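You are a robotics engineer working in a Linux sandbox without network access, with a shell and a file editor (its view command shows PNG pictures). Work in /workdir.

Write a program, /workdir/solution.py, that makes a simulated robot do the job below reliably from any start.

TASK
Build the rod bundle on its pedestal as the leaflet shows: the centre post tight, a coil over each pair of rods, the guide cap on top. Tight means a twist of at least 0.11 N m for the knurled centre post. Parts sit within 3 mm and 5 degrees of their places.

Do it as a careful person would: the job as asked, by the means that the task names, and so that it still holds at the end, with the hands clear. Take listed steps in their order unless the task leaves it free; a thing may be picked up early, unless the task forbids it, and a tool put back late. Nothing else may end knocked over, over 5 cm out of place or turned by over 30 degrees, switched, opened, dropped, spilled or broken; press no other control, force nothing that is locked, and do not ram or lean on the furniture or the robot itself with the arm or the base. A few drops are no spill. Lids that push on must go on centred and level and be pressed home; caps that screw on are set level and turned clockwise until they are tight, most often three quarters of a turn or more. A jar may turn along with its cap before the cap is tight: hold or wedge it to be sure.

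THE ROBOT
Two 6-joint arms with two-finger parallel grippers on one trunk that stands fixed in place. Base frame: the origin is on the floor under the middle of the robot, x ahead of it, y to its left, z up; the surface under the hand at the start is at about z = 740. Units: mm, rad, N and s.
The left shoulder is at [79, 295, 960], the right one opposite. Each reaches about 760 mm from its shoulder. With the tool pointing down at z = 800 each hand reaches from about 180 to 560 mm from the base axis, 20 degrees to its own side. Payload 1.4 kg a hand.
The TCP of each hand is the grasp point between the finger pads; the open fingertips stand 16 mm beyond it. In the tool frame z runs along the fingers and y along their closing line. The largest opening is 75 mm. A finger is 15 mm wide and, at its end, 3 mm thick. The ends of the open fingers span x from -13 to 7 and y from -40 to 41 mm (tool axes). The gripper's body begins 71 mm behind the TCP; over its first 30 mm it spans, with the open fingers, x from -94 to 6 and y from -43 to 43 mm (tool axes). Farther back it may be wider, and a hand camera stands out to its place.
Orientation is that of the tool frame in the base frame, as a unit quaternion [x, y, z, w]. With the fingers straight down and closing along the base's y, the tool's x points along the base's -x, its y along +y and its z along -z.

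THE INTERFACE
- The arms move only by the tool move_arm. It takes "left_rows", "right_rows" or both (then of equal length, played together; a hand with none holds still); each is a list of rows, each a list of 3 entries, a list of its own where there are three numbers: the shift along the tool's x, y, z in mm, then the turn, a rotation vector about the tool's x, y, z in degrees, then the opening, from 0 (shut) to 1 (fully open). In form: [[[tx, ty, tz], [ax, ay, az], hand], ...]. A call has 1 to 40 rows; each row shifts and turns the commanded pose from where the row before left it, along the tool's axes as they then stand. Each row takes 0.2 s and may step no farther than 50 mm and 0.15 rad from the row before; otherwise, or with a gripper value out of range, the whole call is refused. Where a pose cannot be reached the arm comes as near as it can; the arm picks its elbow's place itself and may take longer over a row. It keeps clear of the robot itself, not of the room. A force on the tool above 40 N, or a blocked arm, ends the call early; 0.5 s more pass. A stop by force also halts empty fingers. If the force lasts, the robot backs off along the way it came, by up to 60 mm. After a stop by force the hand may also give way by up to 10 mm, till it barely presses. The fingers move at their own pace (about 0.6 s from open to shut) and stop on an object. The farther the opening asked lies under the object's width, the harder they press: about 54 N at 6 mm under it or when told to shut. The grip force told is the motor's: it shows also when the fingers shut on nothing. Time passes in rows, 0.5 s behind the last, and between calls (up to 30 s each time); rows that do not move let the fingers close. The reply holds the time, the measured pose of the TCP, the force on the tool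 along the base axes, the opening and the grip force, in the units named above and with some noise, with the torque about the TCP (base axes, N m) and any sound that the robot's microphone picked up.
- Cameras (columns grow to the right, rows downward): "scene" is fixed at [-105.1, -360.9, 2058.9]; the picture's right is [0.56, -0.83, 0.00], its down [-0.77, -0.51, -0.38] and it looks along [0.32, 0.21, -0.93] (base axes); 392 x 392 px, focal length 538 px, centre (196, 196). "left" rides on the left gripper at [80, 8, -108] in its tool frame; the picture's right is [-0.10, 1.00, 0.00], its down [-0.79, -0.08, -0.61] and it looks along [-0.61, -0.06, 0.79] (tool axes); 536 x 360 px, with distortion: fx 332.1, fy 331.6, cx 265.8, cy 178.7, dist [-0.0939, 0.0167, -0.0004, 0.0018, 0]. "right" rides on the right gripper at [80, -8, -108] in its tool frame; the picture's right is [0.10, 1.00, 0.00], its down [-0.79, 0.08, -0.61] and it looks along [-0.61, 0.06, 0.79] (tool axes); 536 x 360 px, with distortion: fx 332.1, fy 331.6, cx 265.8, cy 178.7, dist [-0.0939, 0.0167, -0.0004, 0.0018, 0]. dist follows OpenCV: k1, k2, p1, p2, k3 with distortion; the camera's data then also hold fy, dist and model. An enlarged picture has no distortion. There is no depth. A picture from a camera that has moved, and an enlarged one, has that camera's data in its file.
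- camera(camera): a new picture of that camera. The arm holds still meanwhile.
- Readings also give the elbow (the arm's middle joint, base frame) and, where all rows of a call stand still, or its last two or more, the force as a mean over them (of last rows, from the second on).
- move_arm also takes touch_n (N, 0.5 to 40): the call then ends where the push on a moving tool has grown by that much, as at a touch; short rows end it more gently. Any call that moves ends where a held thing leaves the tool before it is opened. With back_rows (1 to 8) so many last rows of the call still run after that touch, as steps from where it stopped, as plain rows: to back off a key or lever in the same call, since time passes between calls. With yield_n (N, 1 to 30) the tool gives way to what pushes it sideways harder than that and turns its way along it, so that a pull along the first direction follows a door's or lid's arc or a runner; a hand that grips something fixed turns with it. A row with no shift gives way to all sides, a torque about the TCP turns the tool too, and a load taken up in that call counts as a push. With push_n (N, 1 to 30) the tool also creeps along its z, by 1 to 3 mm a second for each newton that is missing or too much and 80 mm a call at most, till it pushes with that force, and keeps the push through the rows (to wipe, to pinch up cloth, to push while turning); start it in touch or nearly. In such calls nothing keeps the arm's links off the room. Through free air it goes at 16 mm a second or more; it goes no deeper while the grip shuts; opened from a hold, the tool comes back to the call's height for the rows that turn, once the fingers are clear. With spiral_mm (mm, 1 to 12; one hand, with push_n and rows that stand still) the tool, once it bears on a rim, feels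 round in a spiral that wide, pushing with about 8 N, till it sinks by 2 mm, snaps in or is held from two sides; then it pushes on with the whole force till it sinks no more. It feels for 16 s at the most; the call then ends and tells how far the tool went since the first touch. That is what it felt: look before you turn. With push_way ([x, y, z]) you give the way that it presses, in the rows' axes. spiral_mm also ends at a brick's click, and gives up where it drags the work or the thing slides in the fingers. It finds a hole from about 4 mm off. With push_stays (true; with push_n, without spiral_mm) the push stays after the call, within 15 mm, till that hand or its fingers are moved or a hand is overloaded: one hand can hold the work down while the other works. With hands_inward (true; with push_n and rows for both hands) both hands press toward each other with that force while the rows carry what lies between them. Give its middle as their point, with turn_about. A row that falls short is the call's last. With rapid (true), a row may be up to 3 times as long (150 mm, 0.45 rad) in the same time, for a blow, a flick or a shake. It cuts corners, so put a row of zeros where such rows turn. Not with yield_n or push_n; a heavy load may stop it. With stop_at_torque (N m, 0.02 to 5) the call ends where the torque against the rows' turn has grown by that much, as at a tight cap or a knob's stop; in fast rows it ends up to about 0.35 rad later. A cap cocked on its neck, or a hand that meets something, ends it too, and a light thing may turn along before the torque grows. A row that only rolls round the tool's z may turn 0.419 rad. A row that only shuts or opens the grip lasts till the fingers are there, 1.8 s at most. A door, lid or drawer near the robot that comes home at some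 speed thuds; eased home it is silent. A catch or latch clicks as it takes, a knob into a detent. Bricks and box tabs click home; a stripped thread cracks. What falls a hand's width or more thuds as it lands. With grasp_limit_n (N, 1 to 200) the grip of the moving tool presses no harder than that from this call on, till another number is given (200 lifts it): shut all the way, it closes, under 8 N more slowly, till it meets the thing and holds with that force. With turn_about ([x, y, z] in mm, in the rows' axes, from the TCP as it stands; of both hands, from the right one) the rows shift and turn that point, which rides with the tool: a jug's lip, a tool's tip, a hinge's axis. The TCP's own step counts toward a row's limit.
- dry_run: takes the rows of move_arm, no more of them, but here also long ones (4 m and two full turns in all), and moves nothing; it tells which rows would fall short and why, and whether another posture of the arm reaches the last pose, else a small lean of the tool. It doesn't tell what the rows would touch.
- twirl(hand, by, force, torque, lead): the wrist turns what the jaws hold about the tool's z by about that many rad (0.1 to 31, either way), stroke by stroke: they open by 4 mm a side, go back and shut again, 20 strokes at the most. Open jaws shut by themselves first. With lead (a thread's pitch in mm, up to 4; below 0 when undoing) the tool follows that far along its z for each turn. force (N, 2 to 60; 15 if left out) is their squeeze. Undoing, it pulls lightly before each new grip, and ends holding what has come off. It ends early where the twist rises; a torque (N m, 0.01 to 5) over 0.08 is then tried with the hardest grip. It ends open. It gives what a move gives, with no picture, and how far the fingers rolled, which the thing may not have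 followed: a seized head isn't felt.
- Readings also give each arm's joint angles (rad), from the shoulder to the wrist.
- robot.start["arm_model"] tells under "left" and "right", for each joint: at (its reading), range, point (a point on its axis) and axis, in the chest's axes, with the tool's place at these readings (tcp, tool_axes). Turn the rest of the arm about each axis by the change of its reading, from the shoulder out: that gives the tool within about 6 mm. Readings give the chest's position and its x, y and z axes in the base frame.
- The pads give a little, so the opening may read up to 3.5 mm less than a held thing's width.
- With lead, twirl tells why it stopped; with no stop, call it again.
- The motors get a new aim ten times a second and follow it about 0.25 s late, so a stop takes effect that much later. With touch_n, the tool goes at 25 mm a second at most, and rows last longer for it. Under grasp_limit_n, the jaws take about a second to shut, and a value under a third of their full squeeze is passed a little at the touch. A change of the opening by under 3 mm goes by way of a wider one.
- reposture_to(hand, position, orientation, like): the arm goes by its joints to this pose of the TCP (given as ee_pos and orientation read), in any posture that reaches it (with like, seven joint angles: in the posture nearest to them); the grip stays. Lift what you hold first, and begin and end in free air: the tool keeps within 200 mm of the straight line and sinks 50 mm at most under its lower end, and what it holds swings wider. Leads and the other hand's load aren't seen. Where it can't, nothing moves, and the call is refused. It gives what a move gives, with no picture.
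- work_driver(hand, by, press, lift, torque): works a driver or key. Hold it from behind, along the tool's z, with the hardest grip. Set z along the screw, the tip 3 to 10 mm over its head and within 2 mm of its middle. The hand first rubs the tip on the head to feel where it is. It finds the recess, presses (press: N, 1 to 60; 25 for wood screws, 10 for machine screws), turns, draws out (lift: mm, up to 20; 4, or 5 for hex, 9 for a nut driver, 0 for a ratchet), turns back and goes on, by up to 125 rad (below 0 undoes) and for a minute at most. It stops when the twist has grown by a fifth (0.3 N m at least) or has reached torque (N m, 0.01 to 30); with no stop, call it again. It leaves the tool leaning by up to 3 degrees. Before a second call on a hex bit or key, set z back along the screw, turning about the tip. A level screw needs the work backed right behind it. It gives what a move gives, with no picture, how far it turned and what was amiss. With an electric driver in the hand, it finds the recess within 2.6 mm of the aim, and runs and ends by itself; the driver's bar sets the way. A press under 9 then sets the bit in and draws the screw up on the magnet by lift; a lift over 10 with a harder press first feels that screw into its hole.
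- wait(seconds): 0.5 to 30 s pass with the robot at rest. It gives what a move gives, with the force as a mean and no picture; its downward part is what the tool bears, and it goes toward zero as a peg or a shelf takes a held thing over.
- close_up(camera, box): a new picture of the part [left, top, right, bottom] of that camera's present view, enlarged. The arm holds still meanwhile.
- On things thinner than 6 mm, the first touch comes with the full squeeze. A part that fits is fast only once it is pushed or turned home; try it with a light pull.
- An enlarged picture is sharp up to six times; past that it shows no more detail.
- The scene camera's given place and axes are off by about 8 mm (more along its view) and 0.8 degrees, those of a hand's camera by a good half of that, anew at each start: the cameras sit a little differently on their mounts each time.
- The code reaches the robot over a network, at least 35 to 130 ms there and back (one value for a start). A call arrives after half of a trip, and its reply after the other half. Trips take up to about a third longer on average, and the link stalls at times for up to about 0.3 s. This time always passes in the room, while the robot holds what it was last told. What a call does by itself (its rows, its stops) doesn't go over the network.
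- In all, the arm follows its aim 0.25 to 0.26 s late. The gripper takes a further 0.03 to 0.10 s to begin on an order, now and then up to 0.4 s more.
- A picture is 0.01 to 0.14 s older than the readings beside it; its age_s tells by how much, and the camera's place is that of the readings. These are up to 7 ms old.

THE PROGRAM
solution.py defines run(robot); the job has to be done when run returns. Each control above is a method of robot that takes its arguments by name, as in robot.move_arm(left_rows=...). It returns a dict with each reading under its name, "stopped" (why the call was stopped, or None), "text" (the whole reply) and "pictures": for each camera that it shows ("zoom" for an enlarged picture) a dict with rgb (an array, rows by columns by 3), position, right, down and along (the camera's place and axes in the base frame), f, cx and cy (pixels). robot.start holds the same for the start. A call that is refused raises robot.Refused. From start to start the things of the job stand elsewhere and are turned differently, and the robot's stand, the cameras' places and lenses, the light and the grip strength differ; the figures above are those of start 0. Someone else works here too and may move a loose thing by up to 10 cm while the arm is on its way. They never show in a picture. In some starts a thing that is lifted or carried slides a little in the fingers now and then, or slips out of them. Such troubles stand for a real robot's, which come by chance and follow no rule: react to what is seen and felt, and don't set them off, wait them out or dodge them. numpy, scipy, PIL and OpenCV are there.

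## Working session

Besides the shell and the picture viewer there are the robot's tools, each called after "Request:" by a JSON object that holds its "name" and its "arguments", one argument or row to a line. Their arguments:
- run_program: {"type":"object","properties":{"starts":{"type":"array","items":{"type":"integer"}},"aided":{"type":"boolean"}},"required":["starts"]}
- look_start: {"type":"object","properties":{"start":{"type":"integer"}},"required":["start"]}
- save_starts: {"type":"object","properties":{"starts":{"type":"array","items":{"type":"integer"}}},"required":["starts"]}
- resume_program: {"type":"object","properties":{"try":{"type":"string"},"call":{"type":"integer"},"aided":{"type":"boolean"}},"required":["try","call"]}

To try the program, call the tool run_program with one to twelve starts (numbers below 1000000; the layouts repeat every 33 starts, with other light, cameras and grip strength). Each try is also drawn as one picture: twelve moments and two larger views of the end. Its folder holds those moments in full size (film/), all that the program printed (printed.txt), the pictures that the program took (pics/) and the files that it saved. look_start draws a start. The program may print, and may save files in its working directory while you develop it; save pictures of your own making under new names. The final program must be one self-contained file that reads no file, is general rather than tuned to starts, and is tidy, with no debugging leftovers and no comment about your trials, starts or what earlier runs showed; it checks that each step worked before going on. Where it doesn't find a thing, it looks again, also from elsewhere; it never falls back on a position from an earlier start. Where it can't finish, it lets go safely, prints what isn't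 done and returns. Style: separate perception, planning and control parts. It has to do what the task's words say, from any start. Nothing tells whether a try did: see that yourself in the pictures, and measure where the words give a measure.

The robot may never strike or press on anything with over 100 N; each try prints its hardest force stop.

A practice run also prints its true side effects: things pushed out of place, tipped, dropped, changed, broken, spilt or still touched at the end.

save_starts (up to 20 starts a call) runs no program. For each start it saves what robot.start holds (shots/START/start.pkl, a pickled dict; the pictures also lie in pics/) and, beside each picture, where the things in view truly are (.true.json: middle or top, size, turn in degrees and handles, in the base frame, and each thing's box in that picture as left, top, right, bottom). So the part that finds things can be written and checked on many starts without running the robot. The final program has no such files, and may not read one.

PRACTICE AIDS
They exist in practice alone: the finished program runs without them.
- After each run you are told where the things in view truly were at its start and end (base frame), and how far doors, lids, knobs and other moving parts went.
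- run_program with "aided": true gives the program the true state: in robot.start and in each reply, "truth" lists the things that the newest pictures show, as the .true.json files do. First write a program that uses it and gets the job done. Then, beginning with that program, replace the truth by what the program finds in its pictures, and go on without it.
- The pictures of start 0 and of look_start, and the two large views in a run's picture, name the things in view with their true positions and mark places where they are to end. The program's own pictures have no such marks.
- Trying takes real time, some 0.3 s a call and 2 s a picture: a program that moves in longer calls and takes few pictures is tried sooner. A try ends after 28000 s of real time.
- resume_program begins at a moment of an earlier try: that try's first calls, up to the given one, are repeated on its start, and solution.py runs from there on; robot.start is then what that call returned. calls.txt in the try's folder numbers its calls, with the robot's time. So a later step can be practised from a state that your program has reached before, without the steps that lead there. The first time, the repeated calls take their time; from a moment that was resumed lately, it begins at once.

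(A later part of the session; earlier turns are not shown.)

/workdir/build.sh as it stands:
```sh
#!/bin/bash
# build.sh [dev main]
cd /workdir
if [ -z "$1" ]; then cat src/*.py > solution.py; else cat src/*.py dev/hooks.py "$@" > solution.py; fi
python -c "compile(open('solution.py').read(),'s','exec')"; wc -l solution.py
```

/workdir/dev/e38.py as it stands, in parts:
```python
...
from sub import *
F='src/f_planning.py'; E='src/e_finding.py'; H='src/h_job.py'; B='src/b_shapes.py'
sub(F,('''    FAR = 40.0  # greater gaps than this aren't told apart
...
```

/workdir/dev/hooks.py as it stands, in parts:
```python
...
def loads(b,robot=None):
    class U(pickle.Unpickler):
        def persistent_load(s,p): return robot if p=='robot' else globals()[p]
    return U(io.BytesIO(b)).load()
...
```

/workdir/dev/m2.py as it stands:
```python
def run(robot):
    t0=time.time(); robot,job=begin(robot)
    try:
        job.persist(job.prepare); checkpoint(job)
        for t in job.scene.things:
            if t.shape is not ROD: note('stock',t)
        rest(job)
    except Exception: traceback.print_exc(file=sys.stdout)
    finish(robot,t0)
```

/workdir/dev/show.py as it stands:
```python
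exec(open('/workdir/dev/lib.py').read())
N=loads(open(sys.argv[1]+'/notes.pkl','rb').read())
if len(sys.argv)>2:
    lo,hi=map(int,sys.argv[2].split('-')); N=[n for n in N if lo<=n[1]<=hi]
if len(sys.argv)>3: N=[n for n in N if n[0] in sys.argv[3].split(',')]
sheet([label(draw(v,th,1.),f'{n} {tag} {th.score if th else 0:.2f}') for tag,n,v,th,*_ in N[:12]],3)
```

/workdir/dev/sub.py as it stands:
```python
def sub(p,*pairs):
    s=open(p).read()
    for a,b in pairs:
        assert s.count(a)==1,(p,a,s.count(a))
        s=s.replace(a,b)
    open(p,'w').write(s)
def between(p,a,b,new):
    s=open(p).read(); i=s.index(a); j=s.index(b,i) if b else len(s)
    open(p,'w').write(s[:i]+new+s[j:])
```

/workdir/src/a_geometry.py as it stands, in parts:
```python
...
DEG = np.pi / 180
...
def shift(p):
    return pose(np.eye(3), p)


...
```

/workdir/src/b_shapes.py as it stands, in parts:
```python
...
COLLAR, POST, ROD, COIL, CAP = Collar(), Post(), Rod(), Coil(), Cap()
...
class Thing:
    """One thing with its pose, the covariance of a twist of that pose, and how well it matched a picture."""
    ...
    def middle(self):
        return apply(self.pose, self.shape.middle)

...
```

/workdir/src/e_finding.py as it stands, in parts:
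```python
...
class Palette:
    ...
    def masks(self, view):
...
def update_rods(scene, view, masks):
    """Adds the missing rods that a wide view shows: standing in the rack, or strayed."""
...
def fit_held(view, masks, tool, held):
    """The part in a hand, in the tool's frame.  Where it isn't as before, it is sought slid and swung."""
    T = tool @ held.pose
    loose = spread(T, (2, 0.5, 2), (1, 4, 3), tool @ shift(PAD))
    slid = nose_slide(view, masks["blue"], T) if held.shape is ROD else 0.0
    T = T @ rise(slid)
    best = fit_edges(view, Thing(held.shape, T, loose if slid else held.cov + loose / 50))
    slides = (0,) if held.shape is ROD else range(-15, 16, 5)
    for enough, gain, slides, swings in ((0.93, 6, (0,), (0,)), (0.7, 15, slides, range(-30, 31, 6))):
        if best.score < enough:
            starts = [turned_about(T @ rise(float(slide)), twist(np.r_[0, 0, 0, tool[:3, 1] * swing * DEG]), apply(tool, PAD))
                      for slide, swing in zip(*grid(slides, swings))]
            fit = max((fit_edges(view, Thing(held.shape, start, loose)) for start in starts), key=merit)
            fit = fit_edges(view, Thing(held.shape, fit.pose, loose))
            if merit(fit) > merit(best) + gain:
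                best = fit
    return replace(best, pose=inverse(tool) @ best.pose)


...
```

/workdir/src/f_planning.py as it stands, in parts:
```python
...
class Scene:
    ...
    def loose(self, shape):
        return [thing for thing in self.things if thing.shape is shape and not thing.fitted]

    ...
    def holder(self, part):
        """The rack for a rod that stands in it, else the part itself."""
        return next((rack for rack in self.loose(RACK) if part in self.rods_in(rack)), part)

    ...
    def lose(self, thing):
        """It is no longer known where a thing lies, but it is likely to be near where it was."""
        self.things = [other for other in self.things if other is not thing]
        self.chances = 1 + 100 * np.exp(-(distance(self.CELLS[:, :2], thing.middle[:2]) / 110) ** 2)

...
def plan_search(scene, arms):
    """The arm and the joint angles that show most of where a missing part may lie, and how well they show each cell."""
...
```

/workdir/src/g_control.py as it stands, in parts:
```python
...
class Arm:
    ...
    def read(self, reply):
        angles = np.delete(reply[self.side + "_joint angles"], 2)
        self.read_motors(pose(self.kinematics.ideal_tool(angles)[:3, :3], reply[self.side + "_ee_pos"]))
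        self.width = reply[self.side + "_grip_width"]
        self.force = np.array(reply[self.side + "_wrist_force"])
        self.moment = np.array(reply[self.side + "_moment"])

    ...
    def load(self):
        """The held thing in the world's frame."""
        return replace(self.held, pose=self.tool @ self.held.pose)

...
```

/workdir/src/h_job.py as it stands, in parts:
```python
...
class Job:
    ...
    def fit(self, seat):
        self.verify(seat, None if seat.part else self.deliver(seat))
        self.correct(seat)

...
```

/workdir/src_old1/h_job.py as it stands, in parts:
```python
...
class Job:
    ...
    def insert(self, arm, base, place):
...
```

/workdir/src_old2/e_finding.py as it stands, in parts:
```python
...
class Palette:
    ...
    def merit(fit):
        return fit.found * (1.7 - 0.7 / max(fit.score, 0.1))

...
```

```bash
cd /workdir; cat > dev/q5.py <<'EOF'
exec(open('/workdir/dev/lib.py').read())
def note(*a): pass
ims=[]
for run,jobs in (('028_start38',(123,180,302,361,428)),('027_start58',(385,))):
    N=loads(open(f'runs/{run}/notes.pkl','rb').read())
    start,log=pickle.load(open(f'runs/{run}/log.pkl','rb'))
    def truth(n):
        return [np.round(t['centre']).tolist() for t in log[n-1][2]['truth'] if 'tipped' in t['name'] and (t['tilt']>8)]
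    for tag,n,v,*_ in N:
        if tag!='search': continue
        j=max([k for k in jobs if k<n] or [jobs[0]])
        _,job=loads(open(f'runs/{run}/job_{j}.pkl','rb').read()); sc=job.scene; sc.gone=[]; sc.chances=np.ones(len(sc.CELLS))
        sc.things=[t for t in sc.things if t.fitted or t.shape is not ROD or sc.holder(t) is not t]
        # rods in the rack as they truly are
        racked=[t for t in sc.loose(ROD)]
        sc.things=[t for t in sc.things if t not in racked]
        before=list(sc.things); t=time.time()
        update_rods(sc,v,job.arms[0].palette.masks(v))
        new=[t for t in sc.things if t not in before]
        print(run[:3],n,truth(n),'racked',sum(sc.holder(t) is not t for t in new),[(t.middle.round().tolist(),round(t.tilt/DEG),round(t.score,2),t.found) for t in new if sc.holder(t) is t],round(time.time()-t,1))
t=time.time(); sc.lose(Thing(ROD,shift((600,-100,800))))
for k in range(6):
    arm,q,clear=plan_search(sc,job.arms); print(arm.side,q,(clear@sc.chances/sc.chances.sum()).round(2),clear@sc.CELLS/clear.sum(),round(time.time()-t,1)); sc.chances*=1-.7*clear
EOF
python dev/q5.py
```

```text
028 102 [[501.0, 116.0, 770.0]] racked 0 [] 0.2
028 104 [[501.0, 116.0, 770.0]] racked 0 [] 0.2
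028 106 [[501.0, 116.0, 770.0]] racked 5 [] 0.5
028 154 [[568.0, -14.0, 748.0], [501.0, 116.0, 770.0]] racked 0 [([564.0, -14.0, 748.0], 91, 0.9, 84)] 0.3
028 156 [[568.0, -14.0, 748.0], [501.0, 116.0, 770.0]] racked 0 [([565.0, -11.0, 748.0], 98, 0.89, 92)] 0.2
028 209 [[568.0, -14.0, 748.0], [501.0, 116.0, 770.0], [592.0, -128.0, 744.0]] racked 0 [([587.0, -127.0, 752.0], 96, 0.84, 82)] 0.5
028 211 [[568.0, -14.0, 748.0], [501.0, 116.0, 770.0], [592.0, -128.0, 744.0]] racked 0 [([565.0, -10.0, 747.0], 94, 0.95, 70), ([559.0, -88.0, 784.0], 48, 0.69, 54)] 0.4
028 279 [[568.0, -14.0, 748.0], [501.0, 116.0, 770.0], [392.0, -172.0, 744.0], [592.0, -128.0, 744.0]] racked 0 [([391.0, -170.0, 742.0], 89, 0.9, 69), ([567.0, -9.0, 745.0], 92, 0.89, 68), ([559.0, -87.0, 784.0], 48, 0.74, 58)] 0.4
028 281 [[568.0, -14.0, 748.0], [501.0, 116.0, 770.0], [392.0, -172.0, 744.0], [592.0, -128.0, 744.0]] racked 0 [] 0.5
028 330 [[557.0, -26.0, 748.0], [501.0, 113.0, 770.0], [392.0, -172.0, 744.0], [577.0, -10.0, 748.0], [593.0, -128.0, 744.0]] racked 0 [([577.0, -4.0, 742.0], 89, 0.89, 81), ([556.0, -21.0, 744.0], 92, 0.85, 79)] 0.5
028 332 [[557.0, -26.0, 748.0], [501.0, 113.0, 770.0], [392.0, -172.0, 744.0], [577.0, -10.0, 748.0], [593.0, -128.0, 744.0]] racked 0 [([590.0, -125.0, 746.0], 93, 0.89, 81), ([581.0, -1.0, 742.0], 89, 0.88, 60)] 0.5
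028 375 [[557.0, -26.0, 748.0], [501.0, 113.0, 770.0], [392.0, -172.0, 744.0], [577.0, -10.0, 748.0], [593.0, -128.0, 744.0]] racked 0 [([495.0, 115.0, 772.0], 86, 0.99, 81)] 0.2
028 377 [[557.0, -26.0, 748.0], [501.0, 113.0, 770.0], [392.0, -172.0, 744.0], [577.0, -10.0, 748.0], [593.0, -128.0, 744.0]] racked 0 [([495.0, 114.0, 771.0], 91, 0.9, 100), ([553.0, -22.0, 749.0], 98, 0.87, 86), ([574.0, -5.0, 744.0], 91, 0.79, 78)] 0.6
028 402 [[557.0, -26.0, 748.0], [472.0, 74.0, 770.0], [392.0, -172.0, 744.0], [577.0, -10.0, 748.0], [593.0, -128.0, 744.0]] racked 0 [([467.0, 75.0, 768.0], 89, 0.88, 73), ([590.0, -123.0, 743.0], 90, 0.88, 53), ([566.0, -11.0, 744.0], 91, 0.67, 64)] 0.4
028 404 [[557.0, -26.0, 748.0], [472.0, 74.0, 770.0], [392.0, -172.0, 744.0], [577.0, -10.0, 748.0], [593.0, -128.0, 744.0]] racked 0 [([468.0, 77.0, 771.0], 86, 0.9, 97), ([552.0, -18.0, 753.0], 98, 0.79, 76), ([574.0, -4.0, 746.0], 93, 0.76, 73)] 0.5
027 219 [[666.0, 106.0, 744.0]] racked 0 [([592.0, 103.0, 804.0], 7, 0.9, 81)] 0.4
027 221 [[666.0, 106.0, 744.0]] racked 0 [([678.0, 105.0, 745.0], 88, 0.74, 73)] 0.5
027 223 [[666.0, 106.0, 744.0]] racked 1 [] 0.4
027 225 [[666.0, 106.0, 744.0]] racked 1 [] 0.4
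027 227 [[666.0, 106.0, 744.0]] racked 0 [([583.0, 100.0, 808.0], 5, 0.89, 73)] 0.5
027 229 [[666.0, 106.0, 744.0]] racked 0 [([670.0, 105.0, 749.0], 92, 0.84, 52)] 0.2
027 231 [[666.0, 106.0, 744.0]] racked 0 [] 0.4
027 233 [[666.0, 106.0, 744.0]] racked 0 [] 0.1
027 236 [[666.0, 106.0, 744.0]] racked 0 [([583.0, 165.0, 804.0], 6, 0.91, 73)] 0.4
027 293 [[666.0, 106.0, 744.0]] racked 1 [] 0.5
027 295 [[666.0, 106.0, 744.0]] racked 1 [] 0.5
027 402 [[642.0, 78.0, 744.0]] racked 0 [] 0.2
027 404 [[642.0, 78.0, 744.0]] racked 0 [([650.0, 79.0, 746.0], 93, 0.94, 89)] 0.2
027 420 [[602.0, 114.0, 744.0]] racked 0 [] 0.4
027 422 [[602.0, 114.0, 744.0]] racked 0 [([613.0, 116.0, 742.0], 89, 0.81, 83)] 0.2
027 438 [[576.0, 127.0, 744.0]] racked 0 [([588.0, 128.0, 741.0], 88, 0.98, 95)] 0.2
027 440 [[576.0, 127.0, 744.0]] racked 0 [] 0.2
027 452 [[597.0, 136.0, 744.0]] racked 0 [] 0.2
027 454 [[597.0, 136.0, 744.0]] racked 0 [] 0.1
027 456 [[597.0, 136.0, 744.0]] racked 0 [([601.0, 133.0, 746.0], 88, 0.91, 86)] 0.2
027 472 [[615.0, 143.0, 744.0]] racked 0 [([624.0, 144.0, 743.0], 89, 0.92, 85)] 0.3
027 474 [[615.0, 143.0, 744.0]] racked 0 [([625.0, 149.0, 749.0], 94, 0.92, 76)] 0.4
027 480 [[615.0, 143.0, 744.0]] racked 0 [([624.0, 143.0, 743.0], 89, 0.97, 88)] 0.2
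027 482 [[615.0, 143.0, 744.0]] racked 0 [] 0.1
027 484 [[615.0, 143.0, 744.0]] racked 0 [([625.0, 145.0, 745.0], 94, 0.95, 98)] 0.2
right [ 0.13  0.76  1.02  1.38  1.37 -1.59] 0.38 [ 480.59 -156.84  744.  ] 0.7
right [ 0.23  0.82  0.92  1.3   1.4  -1.  ] 0.29 [ 525.73 -109.53  744.  ] 1.4
left [ 0.44  0.89  0.78  1.4   1.38 -1.04] 0.24 [481.52 -13.23 744.  ] 2.3
right [ 0.17  1.03  0.53  1.38  1.54 -0.2 ] 0.21 [ 639.92 -194.18  744.  ] 3.1
left [0.71 0.92 0.72 1.33 1.57 0.1 ] 0.16 [ 499.29 -106.51  744.  ] 3.7
right [ 0.29  0.92  0.74  1.38  1.4  -1.  ] 0.12 [524.6  -71.91 744.  ] 4.5
```

```bash
cd /workdir; ./build.sh dev/m2.py
```

```text
2800 solution.py
```

Request:
{"name": "run_program", "arguments": {
  "starts": [66],
  "aided": true
}}

```text
start 66: the program ran to its end; ended at 737 s after 407 calls; force stops 0; side effects: none; picture: runs/029_start66/film.png
truly, at the start (base frame, mm): rod collar middle [233.0, -294.0, 772.0], turned -3.0 degrees; blue-tipped rod middle [386.0, 212.0, 810.0], turned -90.0 degrees; blue-tipped rod middle [386.0, 174.0, 810.0], turned -90.0 degrees; blue-tipped rod middle [386.0, 136.0, 810.0], turned -90.0 degrees; blue-tipped rod middle [386.0, 98.0, 810.0], turned -90.0 degrees; blue-tipped rod middle [430.0, 212.0, 810.0], turned -90.0 degrees; blue-tipped rod middle [430.0, 174.0, 810.0], turned -90.0 degrees; blue-tipped rod middle [430.0, 136.0, 810.0], turned -90.0 degrees; blue-tipped rod middle [430.0, 98.0, 810.0], turned -90.0 degrees; tied copper coil middle [251.0, 206.0, 757.0], turned -172.0 degrees; tied copper coil middle [271.0, -23.0, 757.0], turned 6.0 degrees; tied copper coil middle [391.0, 296.0, 757.0], turned -88.0 degrees; tied copper coil middle [331.0, 234.0, 765.0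], turned 180.0 degrees; guide cap middle [424.0, -371.0, 765.0], turned 78.0 degrees; knurled centre post middle [421.0, -153.0, 765.0], turned -65.0 degrees; setting pedestal middle [380.0, -60.0, 761.0], turned -90.0 degrees
truly, at the end (base frame, mm): rod collar middle [380.0, -60.0, 805.0], turned -91.0 degrees; blue-tipped rod middle [390.0, -32.0, 846.0], turned -142.0 degrees; blue-tipped rod middle [352.0, -69.0, 846.0], turned -57.0 degrees; blue-tipped rod middle [370.0, -88.0, 846.0], turned -36.0 degrees; blue-tipped rod middle [389.0, -89.0, 846.0], turned -152.0 degrees; blue-tipped rod middle [371.0, -32.0, 846.0], turned -76.0 degrees; blue-tipped rod middle [352.0, -50.0, 846.0], turned -93.0 degrees; blue-tipped rod middle [409.0, -51.0, 846.0], turned -92.0 degrees; blue-tipped rod middle [408.0, -70.0, 846.0], turned -60.0 degrees; tied copper coil middle [407.0, -61.0, 823.0], turned 178.0 degrees; tied copper coil middle [378.0, -88.0, 823.0], turned -91.0 degrees; tied copper coil middle [381.0, -30.0, 823.0], turned -90.0 degrees; tied copper coil middle [350.0, -58.0, 823.0], turned 179.0 degrees; guide cap middle [381.0, -61.0, 907.0], turned 89.0 degrees; knurled centre post middle [380.0, -60.0, 858.0], turned -79.0 degrees; collar board middle [406.0, -294.0, 749.0], turned -90.0 degrees
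5 -0.4  0.1  0.4  0.1] 0.17 True
checkpoint 399
[401 718s] see: pedestal [372.4 -63.7 756.5] tilt 0.2 sc 1.00/70 [ 0.8  1.1  0.5  0.   0.2 -0.1]
[401 718s] see: collar [372.3 -64.9 804.6] tilt 0.7 sc 0.95/95 [ 0.7 -0.1 -0.7 -0.1 -0.5 -0. ]
[401 718s] confirm: coil [399.9 -65.9 822.9] tilt 0.2 sc 0.00/0 [0. 0. 0. 0. 0. 0.] 5.00 True
[401 718s] confirm: coil [369.  -93.1 822.5] tilt 0.2 sc 0.88/37 [ 0.1 -1.4 -0.2 -0.1  0.  -1.1] 0.84 True
[401 718s] confirm: coil [372.5 -34.8 822.9] tilt 0.2 sc 1.00/44 [1.6 0.3 0.  0.  0.  2.1] 0.78 True
[401 718s] confirm: coil [342.3 -62.1 822.7] tilt 0.1 sc 0.96/66 [ 1.  -1.5  0.1  0.2 -0.1 -0. ] 0.60 True
[401 718s] confirm: cap [372.1 -65.4 907. ] tilt 0.2 sc 0.94/151 [ 0.9 -0.5  0.3 -0.   0.  -0. ] 0.26 True
[403 724s] see: pedestal [372.2 -66.2 756.2] tilt 0.1 sc 0.98/84 [ 0.6 -1.4  0.2 -0.1 -0.  -0.3]
[403 724s] see: collar [371.5 -63.9 804.6] tilt 0.6 sc 0.94/100 [-0.2  0.8 -0.6  0.4  0.2  0. ]
[403 724s] confirm: coil [399.2 -66.1 822.9] tilt 0.3 sc 0.83/45 [-0.7 -0.2  0.1  0.1  0.4  0.9] 0.71 True
[403 724s] confirm: coil [368.7 -93.  822.9] tilt 0.3 sc 0.96/65 [ 0.  -1.7  0.2 -0.   0.1 -0.5] 0.51 True
[403 724s] confirm: coil [372.5 -34.8 822.9] tilt 0.2 sc 0.00/0 [1.6 0.3 0.  0.  0.  2.1] 0.81 True
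[403 724s] confirm: coil [342.2 -62.1 822.7] tilt 0.1 sc 1.00/21 [ 1.  -1.4  0.1  0.2 -0.1 -0. ] 0.60 True
[403 724s] confirm: cap [372.5 -65.5 906.9] tilt 0.2 sc 0.93/141 [ 1.2 -0.5  0.2  0.  -0.  -0.1] 0.21 True
[406 733s] see: pedestal [371.6 -64.  755.6] tilt 0.3 sc 1.00/111 [-0.   0.6 -0.4  0.3 -0.1 -0. ]
[406 733s] see: collar [371.5 -65.7 804.7] tilt 0.4 sc 0.97/94 [-0.1 -1.  -0.6 -0.5  0.1  0. ]
[406 733s] confirm: coil [399.3 -65.8 822.8] tilt 0.4 sc 1.00/14 [-0.6  0.  -0.1  0.2  0.4  0.9] 0.67 True
[406 733s] confirm: coil [368.7 -93.  822.9] tilt 0.3 sc 0.00/0 [ 0.  -1.7  0.2 -0.   0.1 -0.5] 0.54 True
[406 733s] confirm: coil [372.9 -34.7 822.6] tilt 0.2 sc 0.81/57 [ 1.7 -0.1 -0.3  0.   0.1  1.6] 0.49 True
[406 733s] confirm: coil [342.1 -62.1 822.7] tilt 0.1 sc 0.97/32 [ 1.2 -1.5  0.   0.2 -0.2  0. ] 0.52 True
[406 733s] confirm: cap [372.4 -65.5 906.9] tilt 0.2 sc 0.85/51 [ 1.2 -0.5  0.1 -0.  -0.  -0.1] 0.26 True
[406 733s] final: coil [-0.7 -0.2  0. ] 0.87
[406 733s] final: coil [ 0.  -1.7  0. ] -0.50
[406 733s] final: coil [ 1.7 -0.1 -0. ] 1.62
[406 733s] final: coil [ 1.2 -1.5  0. ] 0.03
[406 733s] final: cap [ 1.2 -0.5  0. ] -0.05
BUILT
real 1159 sim 737.0 calls 407 {'move_arm': 919, 'close_up': 101}
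```

```bash
cd /workdir; grep -v " see: \| tip: \| held: \| confirm: " runs/029_start66/printed.txt | cut -c1-150 | head -230
```

```text
[12 16s] fingers: 1.00 [ 3.1  1.2 -4.6]
[24 34s] fingers: 1.00 [-2.3 -4.3  5.9]
[38 63s] calibrated: right 10 pedestal [372.1 -63.9 756. ] tilt 0.0 sc 0.83/0
[53 89s] calibrated: left 17 pedestal [371.6 -64.7 756. ] tilt 0.0 sc 0.87/0
checkpoint 53
[53 89s] stock: pedestal [371.6 -64.7 756. ] tilt 0.0 sc 0.87/0
[53 89s] stock: leaflet [633.7 -46.1 873.4] tilt 0.0 sc 0.00/0
[53 89s] stock: collar [ 220.6 -293.2  773.7] tilt 0.9 sc 0.95/268
[53 89s] stock: post [ 409.  -160.6  767.7] tilt 59.5 sc 0.87/81
[53 89s] stock: cap [ 407.2 -377.7  766.4] tilt 0.7 sc 0.84/223
[53 89s] stock: coil [330.4 232.2 763.6] tilt 1.2 sc 0.99/75
[53 89s] stock: coil [263.4 -22.8 760.7] tilt 1.2 sc 0.98/59
[53 89s] stock: coil [389.2 290.9 761.3] tilt 0.6 sc 0.99/75
[53 89s] stock: coil [248.5 199.5 761.4] tilt 1.9 sc 1.00/60
[53 89s] stock: rack [406.4 149.4 756.6] tilt 0.1 sc 1.00/82
[56 98s] inspect: collar [ 220.4 -297.1  772.8] tilt 0.8 sc 0.91/266
[56 98s] grasp: right cost 3.2 w 24/48 pitch 0 h 13 collar [ 220.4 -297.1  772.8] tilt 0.8 sc 0.91/268
[58 105s] above: collar [ 220.8 -297.   772.2] tilt 0.4 sc 0.92/268 [ 0.4  0.1 -0.6  0.8 -0.1 -0.1]
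[63 111s] closed: 0.81 23.20 [ 0.5  0.3 -0.3 -0.1  0.2  0. ]
[65 113s] place: collar [371.6 -64.7 806. ] 0 1.10
[68 119s] peck: [ 0.5 -0.2 -7.5] [-1.3 -1.  -2.4]
[69 119s] sink: [ 1.1  0.3 -0.2] 0.00 [1.7 3.  0.2]
checkpoint 73
[76 132s] inspect: post [ 413.2 -159.1  761. ] tilt 62.1 sc 0.97/90
[77 148s] grasp: right cost 15.5 w 22/38 pitch 80 h 17 post [ 413.2 -159.1  761. ] tilt 62.1 sc 0.97/81
[79 152s] above: post [ 411.9 -158.6  763.6] tilt 60.6 sc 0.90/113 [-1.2  1.2  1.6 -0.3 -1.4 -0. ]
[82 156s] closed: 0.75 20.80 [ 0.4 -0.2 -0.3  0.1  0.4 -0.1]
[84 158s] place: post [370.9 -64.7 830.8] 0 12.10
[87 176s] peck: [-1.4 -1.  -7.6] [0.6 0.  3.8]
[91 180s] stroke: right 34
[95 195s] turn: 0.62 False 21.30 [  1. -13.  -2.]
[102 209s] turn: 1.24 False 21.50 [  3. -12.   5.]
[108 224s] turn: 1.87 False 21.40 [-6. -3.  5.]
[113 238s] turn: 2.49 False 21.20 [-5.  2.  1.]
[118 252s] turn: 3.11 False 21.50 [-9.  1.  1.]
[123 266s] turn: 3.73 False 21.30 [ 7. -7.  6.]
   [128] move_arm {'rapid': True, 'stop_at_torque': 0.08} STOP: stopped in row 8 (right hand): the torque grew by the amount asked; the commanded pose
[128 277s] turn: 3.99 True 21.20 [ -9.  -7. -15.]
[141 291s] tighten: [ 0. 19. 15. 21. 22. 25. 47.]
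checkpoint 147
[149 306s] rack: rack [404.3 150.8 756. ] tilt 0.1 sc 1.00/84
[149 306s] grasp: right cost 4.3 w 7/31 pitch 20 h 100 rod [381.   94.2 809. ] tilt 0.0 sc 0.00/0
[151 314s] above: rod [380.8  93.6 809.3] tilt 0.6 sc 0.84/62 [-0.2 -0.   0.2  0.6  0.   0. ]
[156 320s] closed: 3.79 6.50 [-1.5 -0.9 -0.1  0.  -0.3  0.2]
[158 322s] place: rod [380.3 -93.4 785.7] 0 2.85
[161 329s] peck: [ 0.2  0.1 -5.8] [-0.1 -0.8  2.7]
[162 329s] foot: [-1.8 -0.8  0. ] [ 0.9  0.6 -4.3]
[163 330s] more: [  0.8   0.2 -11.6] [1.3 0.4 2.9]
[165 331s] sink: [-0.4 -0.1 -0.4] 0.00 [0.6 0.4 2.8]
checkpoint 169
[170 341s] grasp: left cost 4.9 w 7/31 pitch 20 h 82 rod [425.   93.3 809.1] tilt 0.0 sc 0.00/0
[172 345s] above: rod [424.5  92.8 809. ] tilt 0.0 sc 0.84/43 [-0.5 -0.5 -0.1  0.  -0.  -0. ]
[177 350s] closed: 3.34 6.50 [ 1.2 -0.6  3.   0.2  0.2  0. ]
[179 352s] place: rod [399.6 -75.6 785.8] 8 3.32
[182 359s] peck: [-0.9  0.  -4.1] [ 0.  -0.7  0.5]
[183 359s] foot: [-0.9  1.7  0. ] [ 0.2 -0.7 -3.3]
[184 360s] more: [ -0.2  -0.1 -10.3] [ 0.2 -0.7  0.4]
[186 361s] sink: [ 0.5 -0.7 10.4] 8.00 [ 5.1 -6.7  0.8]
checkpoint 190
[190 365s] grasp: left cost 7.3 w 7/31 pitch 20 h 100 rod [381.9 132.2 809. ] tilt 0.0 sc 0.00/0
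[192 372s] above: rod [380.9 132.3 809.1] tilt 0.6 sc 0.89/65 [-0.8 -0.6  0.1 -0.6 -0.2  0. ]
[195 376s] closed: 1.82 6.90 [ 1.7  1.   0.6  0.5  0.4 -0.2]
[197 378s] place: rod [360.8 -92.6 785.7] 8 5.31
[200 386s] peck: [-2.2 -2.9 -1.7] [-5.6  6.4 -1.4]
[201 386s] foot: [-2.3 -1.6  0. ] [-0.3 -2.4 -0.4]
[201 386s] miss: [-2.3 -1.6  0. ] 0.20 False False
[202 388s] peck: [ 1.   0.4 -7.7] [ 2.5 -4.5  1.8]
[203 388s] foot: [-1.8  1.3  0. ] [ 1.2  0.1 -8.1]
[204 389s] sink: [ 1.3 -0.   9.5] 8.00 [ 2.2 -4.5  0.6]
checkpoint 208
[208 393s] grasp: left cost 6.8 w 7/31 pitch 20 h 100 rod [425.8 131.3 809.1] tilt 0.0 sc 0.00/0
[210 398s] above: rod [425.7 130.8 809. ] tilt 0.4 sc 0.85/47 [ 0.2 -0.5 -0.1 -0.1 -0.3 -0. ]
[214 402s] closed: 0.69 6.50 [ 0.1 -0.5  0.8  0.1 -0.1  0. ]
[216 405s] place: rod [400.4 -56.1 785.9] 8 5.63
[219 412s] peck: [-1.7  0.9 -9.2] [ 0.8 -0.8 -0.3]
[220 412s] foot: [0.5 2.  0. ] [-0.1 -3.9 -8.8]
[221 413s] sink: [-0.4 -3.   7.2] 8.00 [ 3.  -3.2  1.1]
checkpoint 225
[225 417s] grasp: left cost 5.0 w 7/31 pitch 20 h 100 rod [382.7 170.2 809. ] tilt 0.0 sc 0.00/0
[227 422s] above: rod [382.5 169.9 809.2] tilt 0.3 sc 0.89/67 [ 0.1 -0.4  0.3 -0.1 -0.3 -0. ]
[232 427s] closed: 1.20 6.70 [-0.7  0.6  0.6 -0.1 -0.1  0. ]
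[234 430s] place: rod [342.9 -73.3 785.7] 8 3.58
[237 438s] peck: [  1.    0.5 -11.8] [-3.7  5.5 -0.5]
[238 438s] foot: [-1.   1.9  0. ] [  1.4  -0.9 -10.6]
[239 439s] sink: [ 0.8 -0.5  7. ] 8.00 [ 0.7 -0.5  0.4]
checkpoint 243
[243 442s] grasp: left cost 4.8 w 7/31 pitch 20 h 100 rod [383.5 208.2 808.9] tilt 0.0 sc 0.00/0
[245 449s] above: rod [382.7 207.9 808.8] tilt 0.8 sc 0.87/60 [-0.1 -0.  -0.1  0.3 -0.7 -0. ]
[248 452s] closed: 0.68 6.70 [ 0.9  0.9  0.8  0.   0.1 -0.3]
[250 455s] place: rod [382.6 -36.7 785.9] 8 3.27
[253 461s] place: rod [382.6 -36.7 785.9] 8 3.26
[256 465s] peck: [ 0.3  0.2 -9.6] [ 1.  -0.9  1.8]
[257 465s] foot: None [ 7.7 -8.9 -7.2]
[258 466s] sink: [ 6.9 -8.4  7.5] 8.00 [ 5.  -5.4  3. ]
checkpoint 262
[262 470s] grasp: left cost 5.8 w 7/31 pitch 20 h 100 rod [426.7 169.3 809. ] tilt 0.0 sc 0.00/0
[264 473s] above: rod [426.5 168.7 809.2] tilt 0.4 sc 0.89/49 [ 0.2 -0.6  0.2 -0.  -0.4 -0. ]
[267 477s] closed: 1.79 6.70 [-0.8 -0.5 -1.6  0.   0.   0.4]
[269 479s] place: rod [343.7 -53.8 785.7] 8 4.40
[272 487s] peck: [-0.2  0.5 -9.8] [-2.2  2.9  0.6]
[273 487s] foot: [0.8 2.  0. ] [ 0.2 -3.5 -9.1]
[274 488s] sink: [-0.3 -3.1  6.9] 8.00 [ 1.2 -0.9  0.8]
checkpoint 278
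[278 492s] grasp: left cost 5.7 w 7/31 pitch 20 h 100 rod [427.5 207.2 809. ] tilt 0.0 sc 0.00/0
[280 498s] above: rod [426.  207.1 808.9] tilt 0.9 sc 0.86/60 [-0.6 -0.1 -0.1  0.1 -0.9  0. ]
[283 502s] closed: 0.87 7.00 [-0.3 -0.7  0.5  0.3 -0.1 -0.2]
[285 504s] place: rod [363.1 -35.9 785.8] 8 4.85
[288 514s] peck: [  0.7   0.3 -10.5] [ 1.6 -0.6  2.3]
[289 514s] foot: [-1.9  0.1  0. ] [ 1.4 -0.1 -8.8]
[290 515s] sink: [ 2.  -0.5  9.6] 8.00 [ 0.6 -1.1  1.5]
checkpoint 294
[297 530s] inspect: coil [248.8 204.1 757.3] tilt 0.2 sc 1.00/76
[297 530s] grasp: right cost 7.8 w 20/44 pitch 20 h 7 coil [248.8 204.1 757.3] tilt 0.2 sc 1.00/60
[299 536s] above: coil [246.6 204.6 758.4] tilt 0.0 sc 0.98/59 [-2.1  0.7  1.2 -0.1  0.2  0.8]
[304 542s] closed: 3.74 19.10 [-4.3 -0.5 -0.4  0.2 -0.5 -0.2]
[306 544s] place: coil [399.9 -65.9 822.9] 56 6.11
[309 552s] peck: [-1.6 -2.3 -7.7] [ 1.4  1.8 -0.1]
[310 553s] sink: [-0.1 -1.4 76.6] 74.00 [-0.8  0.  -0.8]
[311 554s] sink: [ 0.7 -0.9 60.3] 56.00 [-0.7 -0.4  0.6]
checkpoint 316
[318 571s] inspect: coil [264.6 -24.5 757.1] tilt 1.0 sc 0.90/28
[318 571s] grasp: right cost 9.1 w 20/36 pitch 20 h 7 coil [264.6 -24.5 757.1] tilt 1.0 sc 0.90/59
[320 577s] above: coil [263.3 -22.9 755.8] tilt 0.6 sc 0.98/59 [-1.3  1.6 -1.3 -0.   0.7  0.2]
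[323 580s] closed: 1.30 19.00 [ 1.3 -0.1  0.8  0.2 -0.1  0.1]
[325 583s] place: coil [370.4 -93.1 822.7] 56 6.53
[328 592s] peck: [-1.6  0.4 -9. ] [-0.7 -1.1 -0.3]
[329 593s] sink: [ 0.4  1.5 76.3] 74.00 [-1.   0.1  0.1]
[330 594s] sink: [ 0.4  1.4 58.6] 56.00 [0.1 0.2 0. ]
checkpoint 337
[340 612s] inspect: coil [390.7 291.6 758.1] tilt 0.7 sc 1.00/76
[340 612s] grasp: left cost 9.6 w 20/44 pitch 20 h 7 coil [390.7 291.6 758.1] tilt 0.7 sc 1.00/75
[342 615s] above: coil [390.8 292.4 756.5] tilt 0.7 sc 1.00/60 [ 0.8 -0.1 -1.5  0.1  0.   0.2]
[345 619s] closed: 1.98 19.10 [-0.4  0.9 -1.1 -0.2 -0.1  0.1]
[347 622s] place: coil [372.7 -36.4 822.8] 64 8.21
[350 631s] peck: [-1.2  3.7 -7.7] [-0.5  2.  -2.3]
[351 632s] sink: [ 0.7  1.5 68.3] 64.00 [ 1.  -1.6  0.1]
checkpoint 356
[358 643s] inspect: coil [328.8 230.6 765.6] tilt 0.3 sc 0.99/75
[358 643s] grasp: left cost 10.7 w 20/44 pitch 20 h 7 coil [328.8 230.6 765.6] tilt 0.3 sc 0.99/75
[360 646s] above: coil [330.  230.5 764.4] tilt 0.5 sc 1.00/60 [ 1.2 -0.1 -1.2 -0.2 -0.2  0.3]
[365 651s] closed: 0.85 19.10 [-0.7  0.3  0.7  0.1 -0.1  0.1]
[367 654s] place: coil [343.2 -63.6 822.7] 64 8.74
[370 663s] peck: [-1.1  2.2 -6.6] [ 2.3 -3.3 -0.1]
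[371 664s] sink: [-0.5  0.5 70.3] 64.00 [ 2.  -1.9  1.6]
checkpoint 376
[379 681s] inspect: cap [ 410.1 -378.6  764.3] tilt 0.7 sc 0.93/240
[379 681s] grasp: right cost 2.6 w 24/48 pitch 10 h 16 cap [ 410.1 -378.6  764.3] tilt 0.7 sc 0.93/223
[381 683s] above: cap [ 410.3 -379.5  763.7] tilt 0.5 sc 0.85/218 [-0.3  0.8 -0.6 -0.5 -0.1 -0.2]
[384 687s] closed: 1.13 22.60 [ 1.3  0.6  1.2 -0.2  0.1 -0.2]
[386 689s] place: cap [371.3 -64.9 897.8] 0 1.41
[389 698s] peck: [-3.8 -2.3 -7.5] [4.1 3.1 1.4]
[390 699s] sink: [-3.2 -1.7 -1.4] 0.00 [-2.5 -2.4  0.8]
[394 702s] centred: [ 0.7 -0.5 -0.3] [3.4 0.7 1.3]
checkpoint 399
[406 733s] final: coil [-0.7 -0.2  0. ] 0.87
[406 733s] final: coil [ 0.  -1.7  0. ] -0.50
[406 733s] final: coil [ 1.7 -0.1 -0. ] 1.62
[406 733s] final: coil [ 1.2 -1.5  0. ] 0.03
[406 733s] final: cap [ 1.2 -0.5  0. ] -0.05
BUILT
real 1159 sim 737.0 calls 407 {'move_arm': 919, 'close_up': 101}
```

View /workdir/runs/029_start66/film.png

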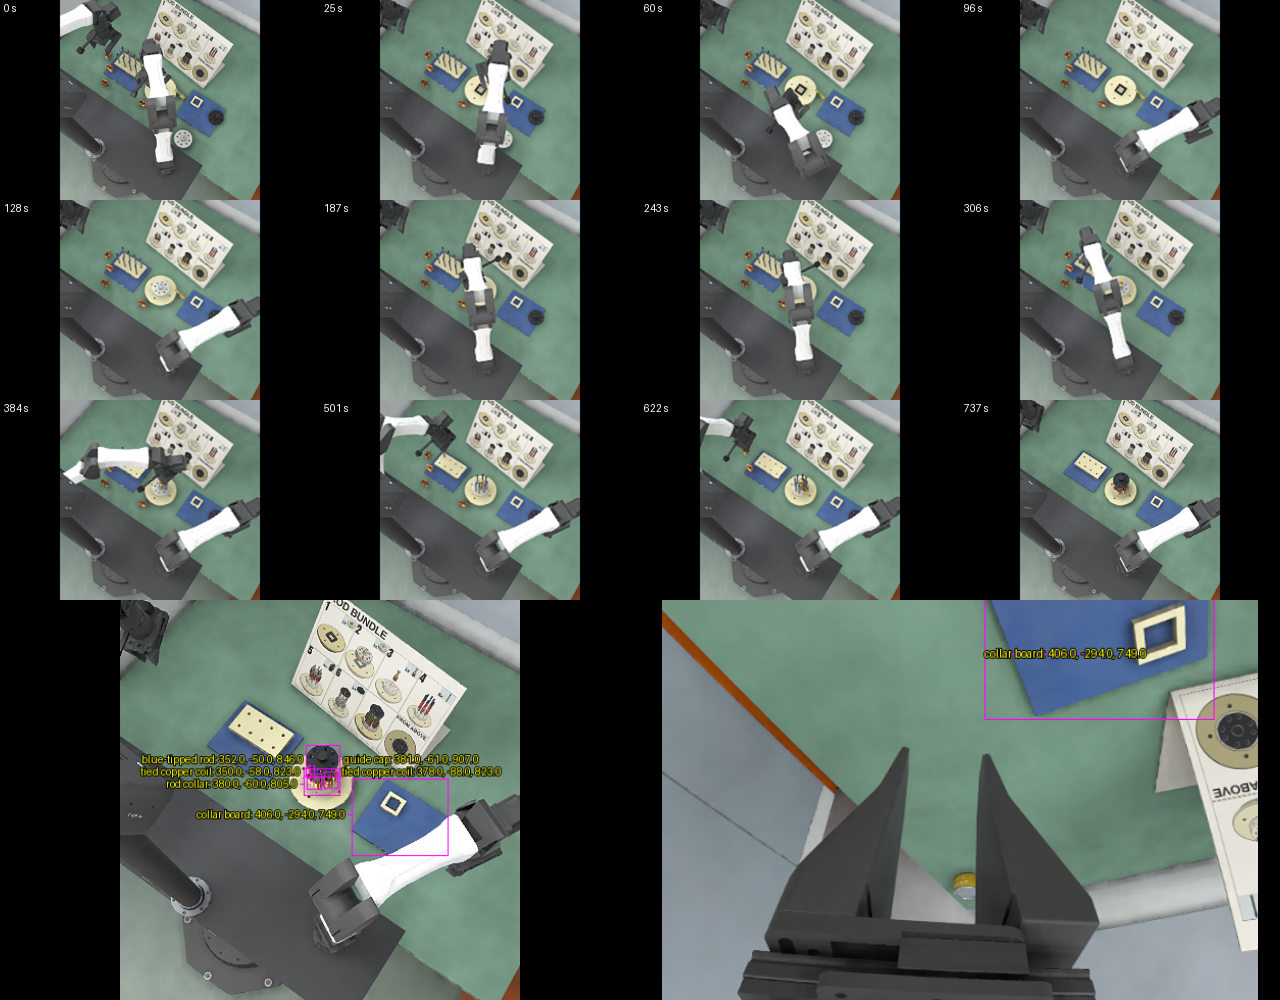

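```bash
cd /workdir; grep " held: \| see: " runs/029_start66/printed.txt | awk -F'[][ ]' '$2>=216 && $2<=262' | cut -c1-150; python dev/show.py runs/029_start66 216-274 held
```

```text
[218 410s] held: rod [400.7 -57.7 892.7] tilt 1.1 sc 0.86/64 [ 0.7 -0.   0.1 -0.1 -0.3  0.2]
[218 410s] see: collar [372.  -64.9 805.1] tilt 0.2 sc 0.92/93 [ 0.4 -0.2 -0.2  0.   0.1  0.1]
[220 412s] held: rod [399.9 -58.4 856.7] tilt 1.6 sc 0.85/50 [-0.2 -0.1 -0.1 -0.2 -2.2  0.5]
[220 412s] see: collar [371.3 -64.8 804.9] tilt 0.1 sc 0.93/142 [-0.3 -0.1 -0.3 -0.   0.1  0.1]
[225 417s] see: pedestal [371.9 -65.5 755.7] tilt 0.0 sc 1.00/44 [ 0.3 -0.7 -0.3 -0.  -0.   0.1]
[225 417s] see: collar [371.5 -64.7 805.5] tilt 0.2 sc 0.89/91 [-0.1  0.1  0.2  0.   0.1 -0. ]
[236 436s] held: rod [342.4 -74.2 891.8] tilt 1.7 sc 0.79/60 [ 0.5  0.   0.  -0.3 -1.3  0.7]
[236 436s] see: collar [371.2 -65.  805. ] tilt 0.4 sc 0.88/70 [-0.4 -0.3 -0.3  0.1  0.6  0.1]
[238 438s] held: rod [344.2 -74.5 854.3] tilt 0.4 sc 0.83/49 [ 0.1 -0.  -0.1 -0.  -0.2  0. ]
[238 438s] see: collar [371.4 -64.5 804.3] tilt 0.4 sc 0.88/121 [-0.3  0.2 -0.9  0.2  0.4  0.1]
[243 442s] see: pedestal [371.1 -64.9 755.7] tilt 0.0 sc 1.00/35 [-0.6 -0.2 -0.3 -0.  -0.   0. ]
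[243 442s] see: collar [371.5 -65.1 804.6] tilt 0.3 sc 0.93/94 [-0.1 -0.4 -0.6  0.   0.4  0.1]
[252 460s] held: rod [384.1 -37.1 886.8] tilt 1.7 sc 0.89/67 [ 1.8 -0.2  4.6 -0.3 -1.   0.9]
[252 460s] see: collar [371.6 -65.4 804.6] tilt 0.4 sc 0.96/93 [ 0.  -0.6 -0.7  0.2  0.4 -0.1]
[255 462s] held: rod [380.9 -37.5 888.1] tilt 0.2 sc 0.92/69 [ 0.2  0.2 -0.4 -0.  -0.1 -0. ]
[255 462s] see: collar [371.8 -64.8 804.3] tilt 0.5 sc 0.94/93 [ 0.2 -0.1 -1.   0.2  0.5 -0. ]
[257 465s] held: rod [387.5 -41.8 857.7] tilt 4.5 sc 0.91/50 [-1.6 -0.1 -1.6  0.3 -5.3 -0.9]
[257 465s] see: collar [371.6 -64.7 804.5] tilt 0.2 sc 0.91/139 [ 0.  -0.  -0.8  0.1  0.2  0.1]
[262 470s] see: pedestal [371.8 -64.5 755.9] tilt 0.1 sc 1.00/36 [ 0.2  0.2 -0.1  0.1 -0.  -0.1]
[262 470s] see: collar [371.8 -65.1 805. ] tilt 0.3 sc 0.94/89 [ 0.2 -0.4 -0.3  0.1  0.4 -0.1]
```

View /workdir/v/a.png

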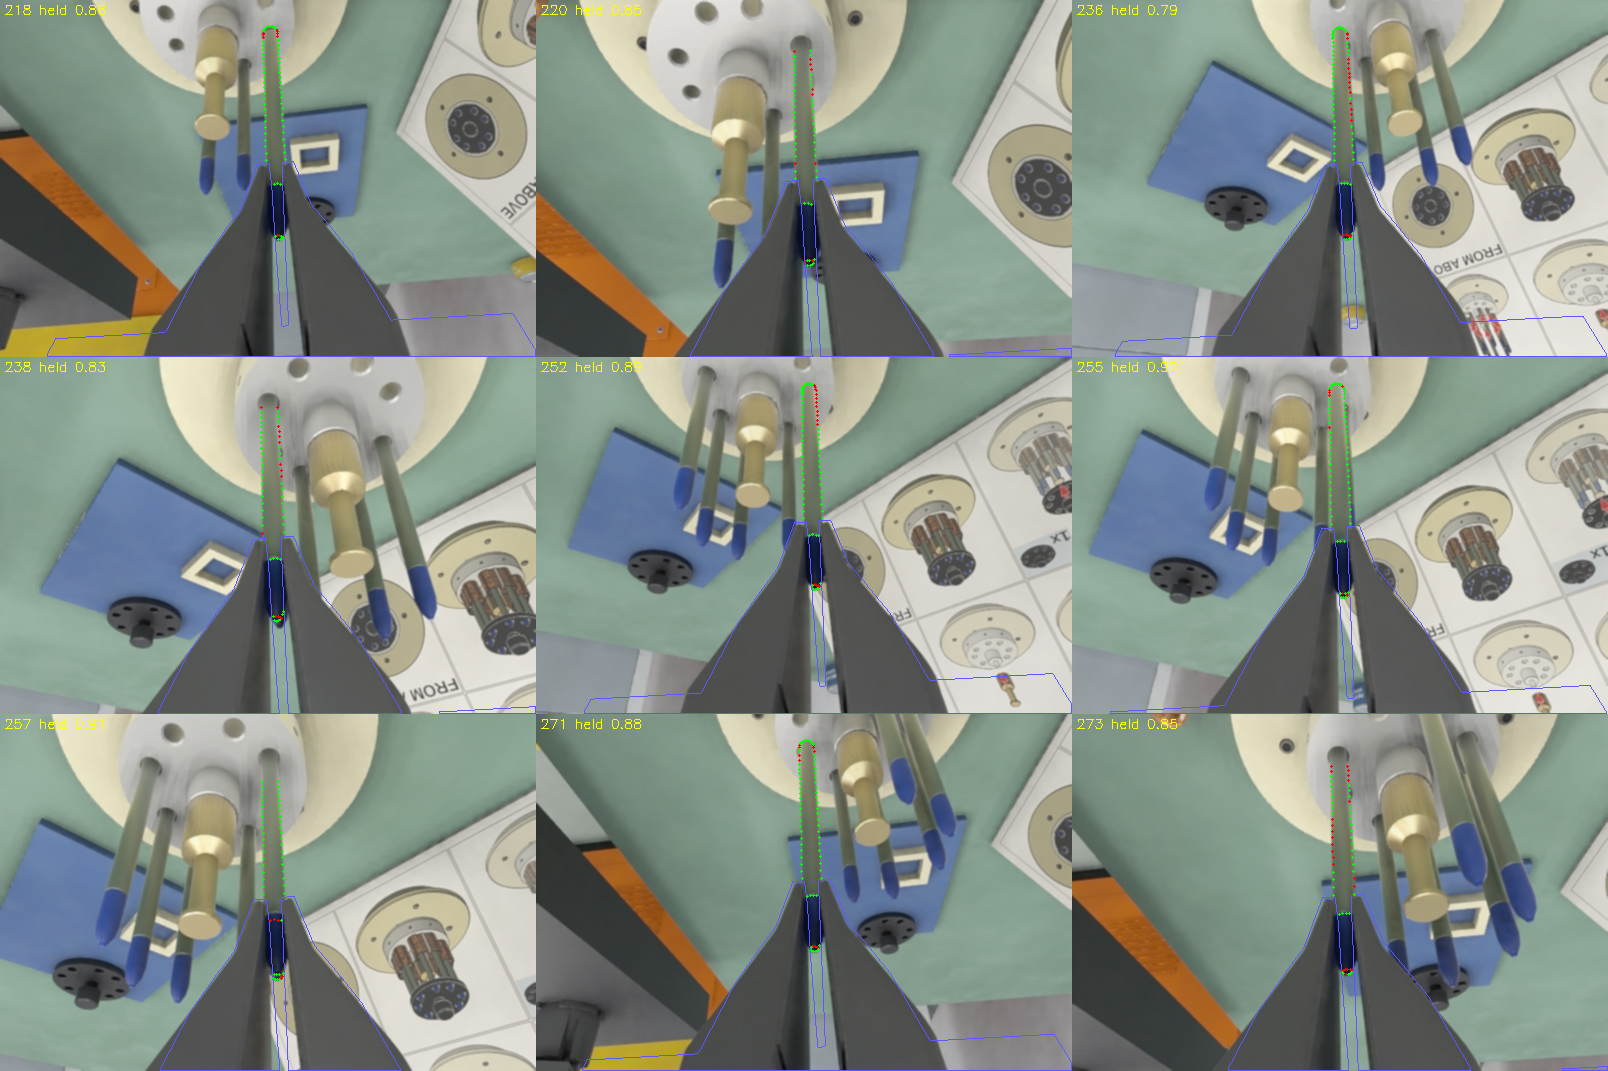

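```bash
cd /workdir; python - <<'EOF'
import sys; sys.path.insert(0,'dev')
from sub import *
sub('src/e_finding.py',('''            if merit(fit) > merit(best) + gain:
''','''            if merit(fit) > merit(best) + gain and fit.found > best.found + gain / 2:
'''))
EOF
./build.sh dev/m2.py
```

```text
2800 solution.py
```

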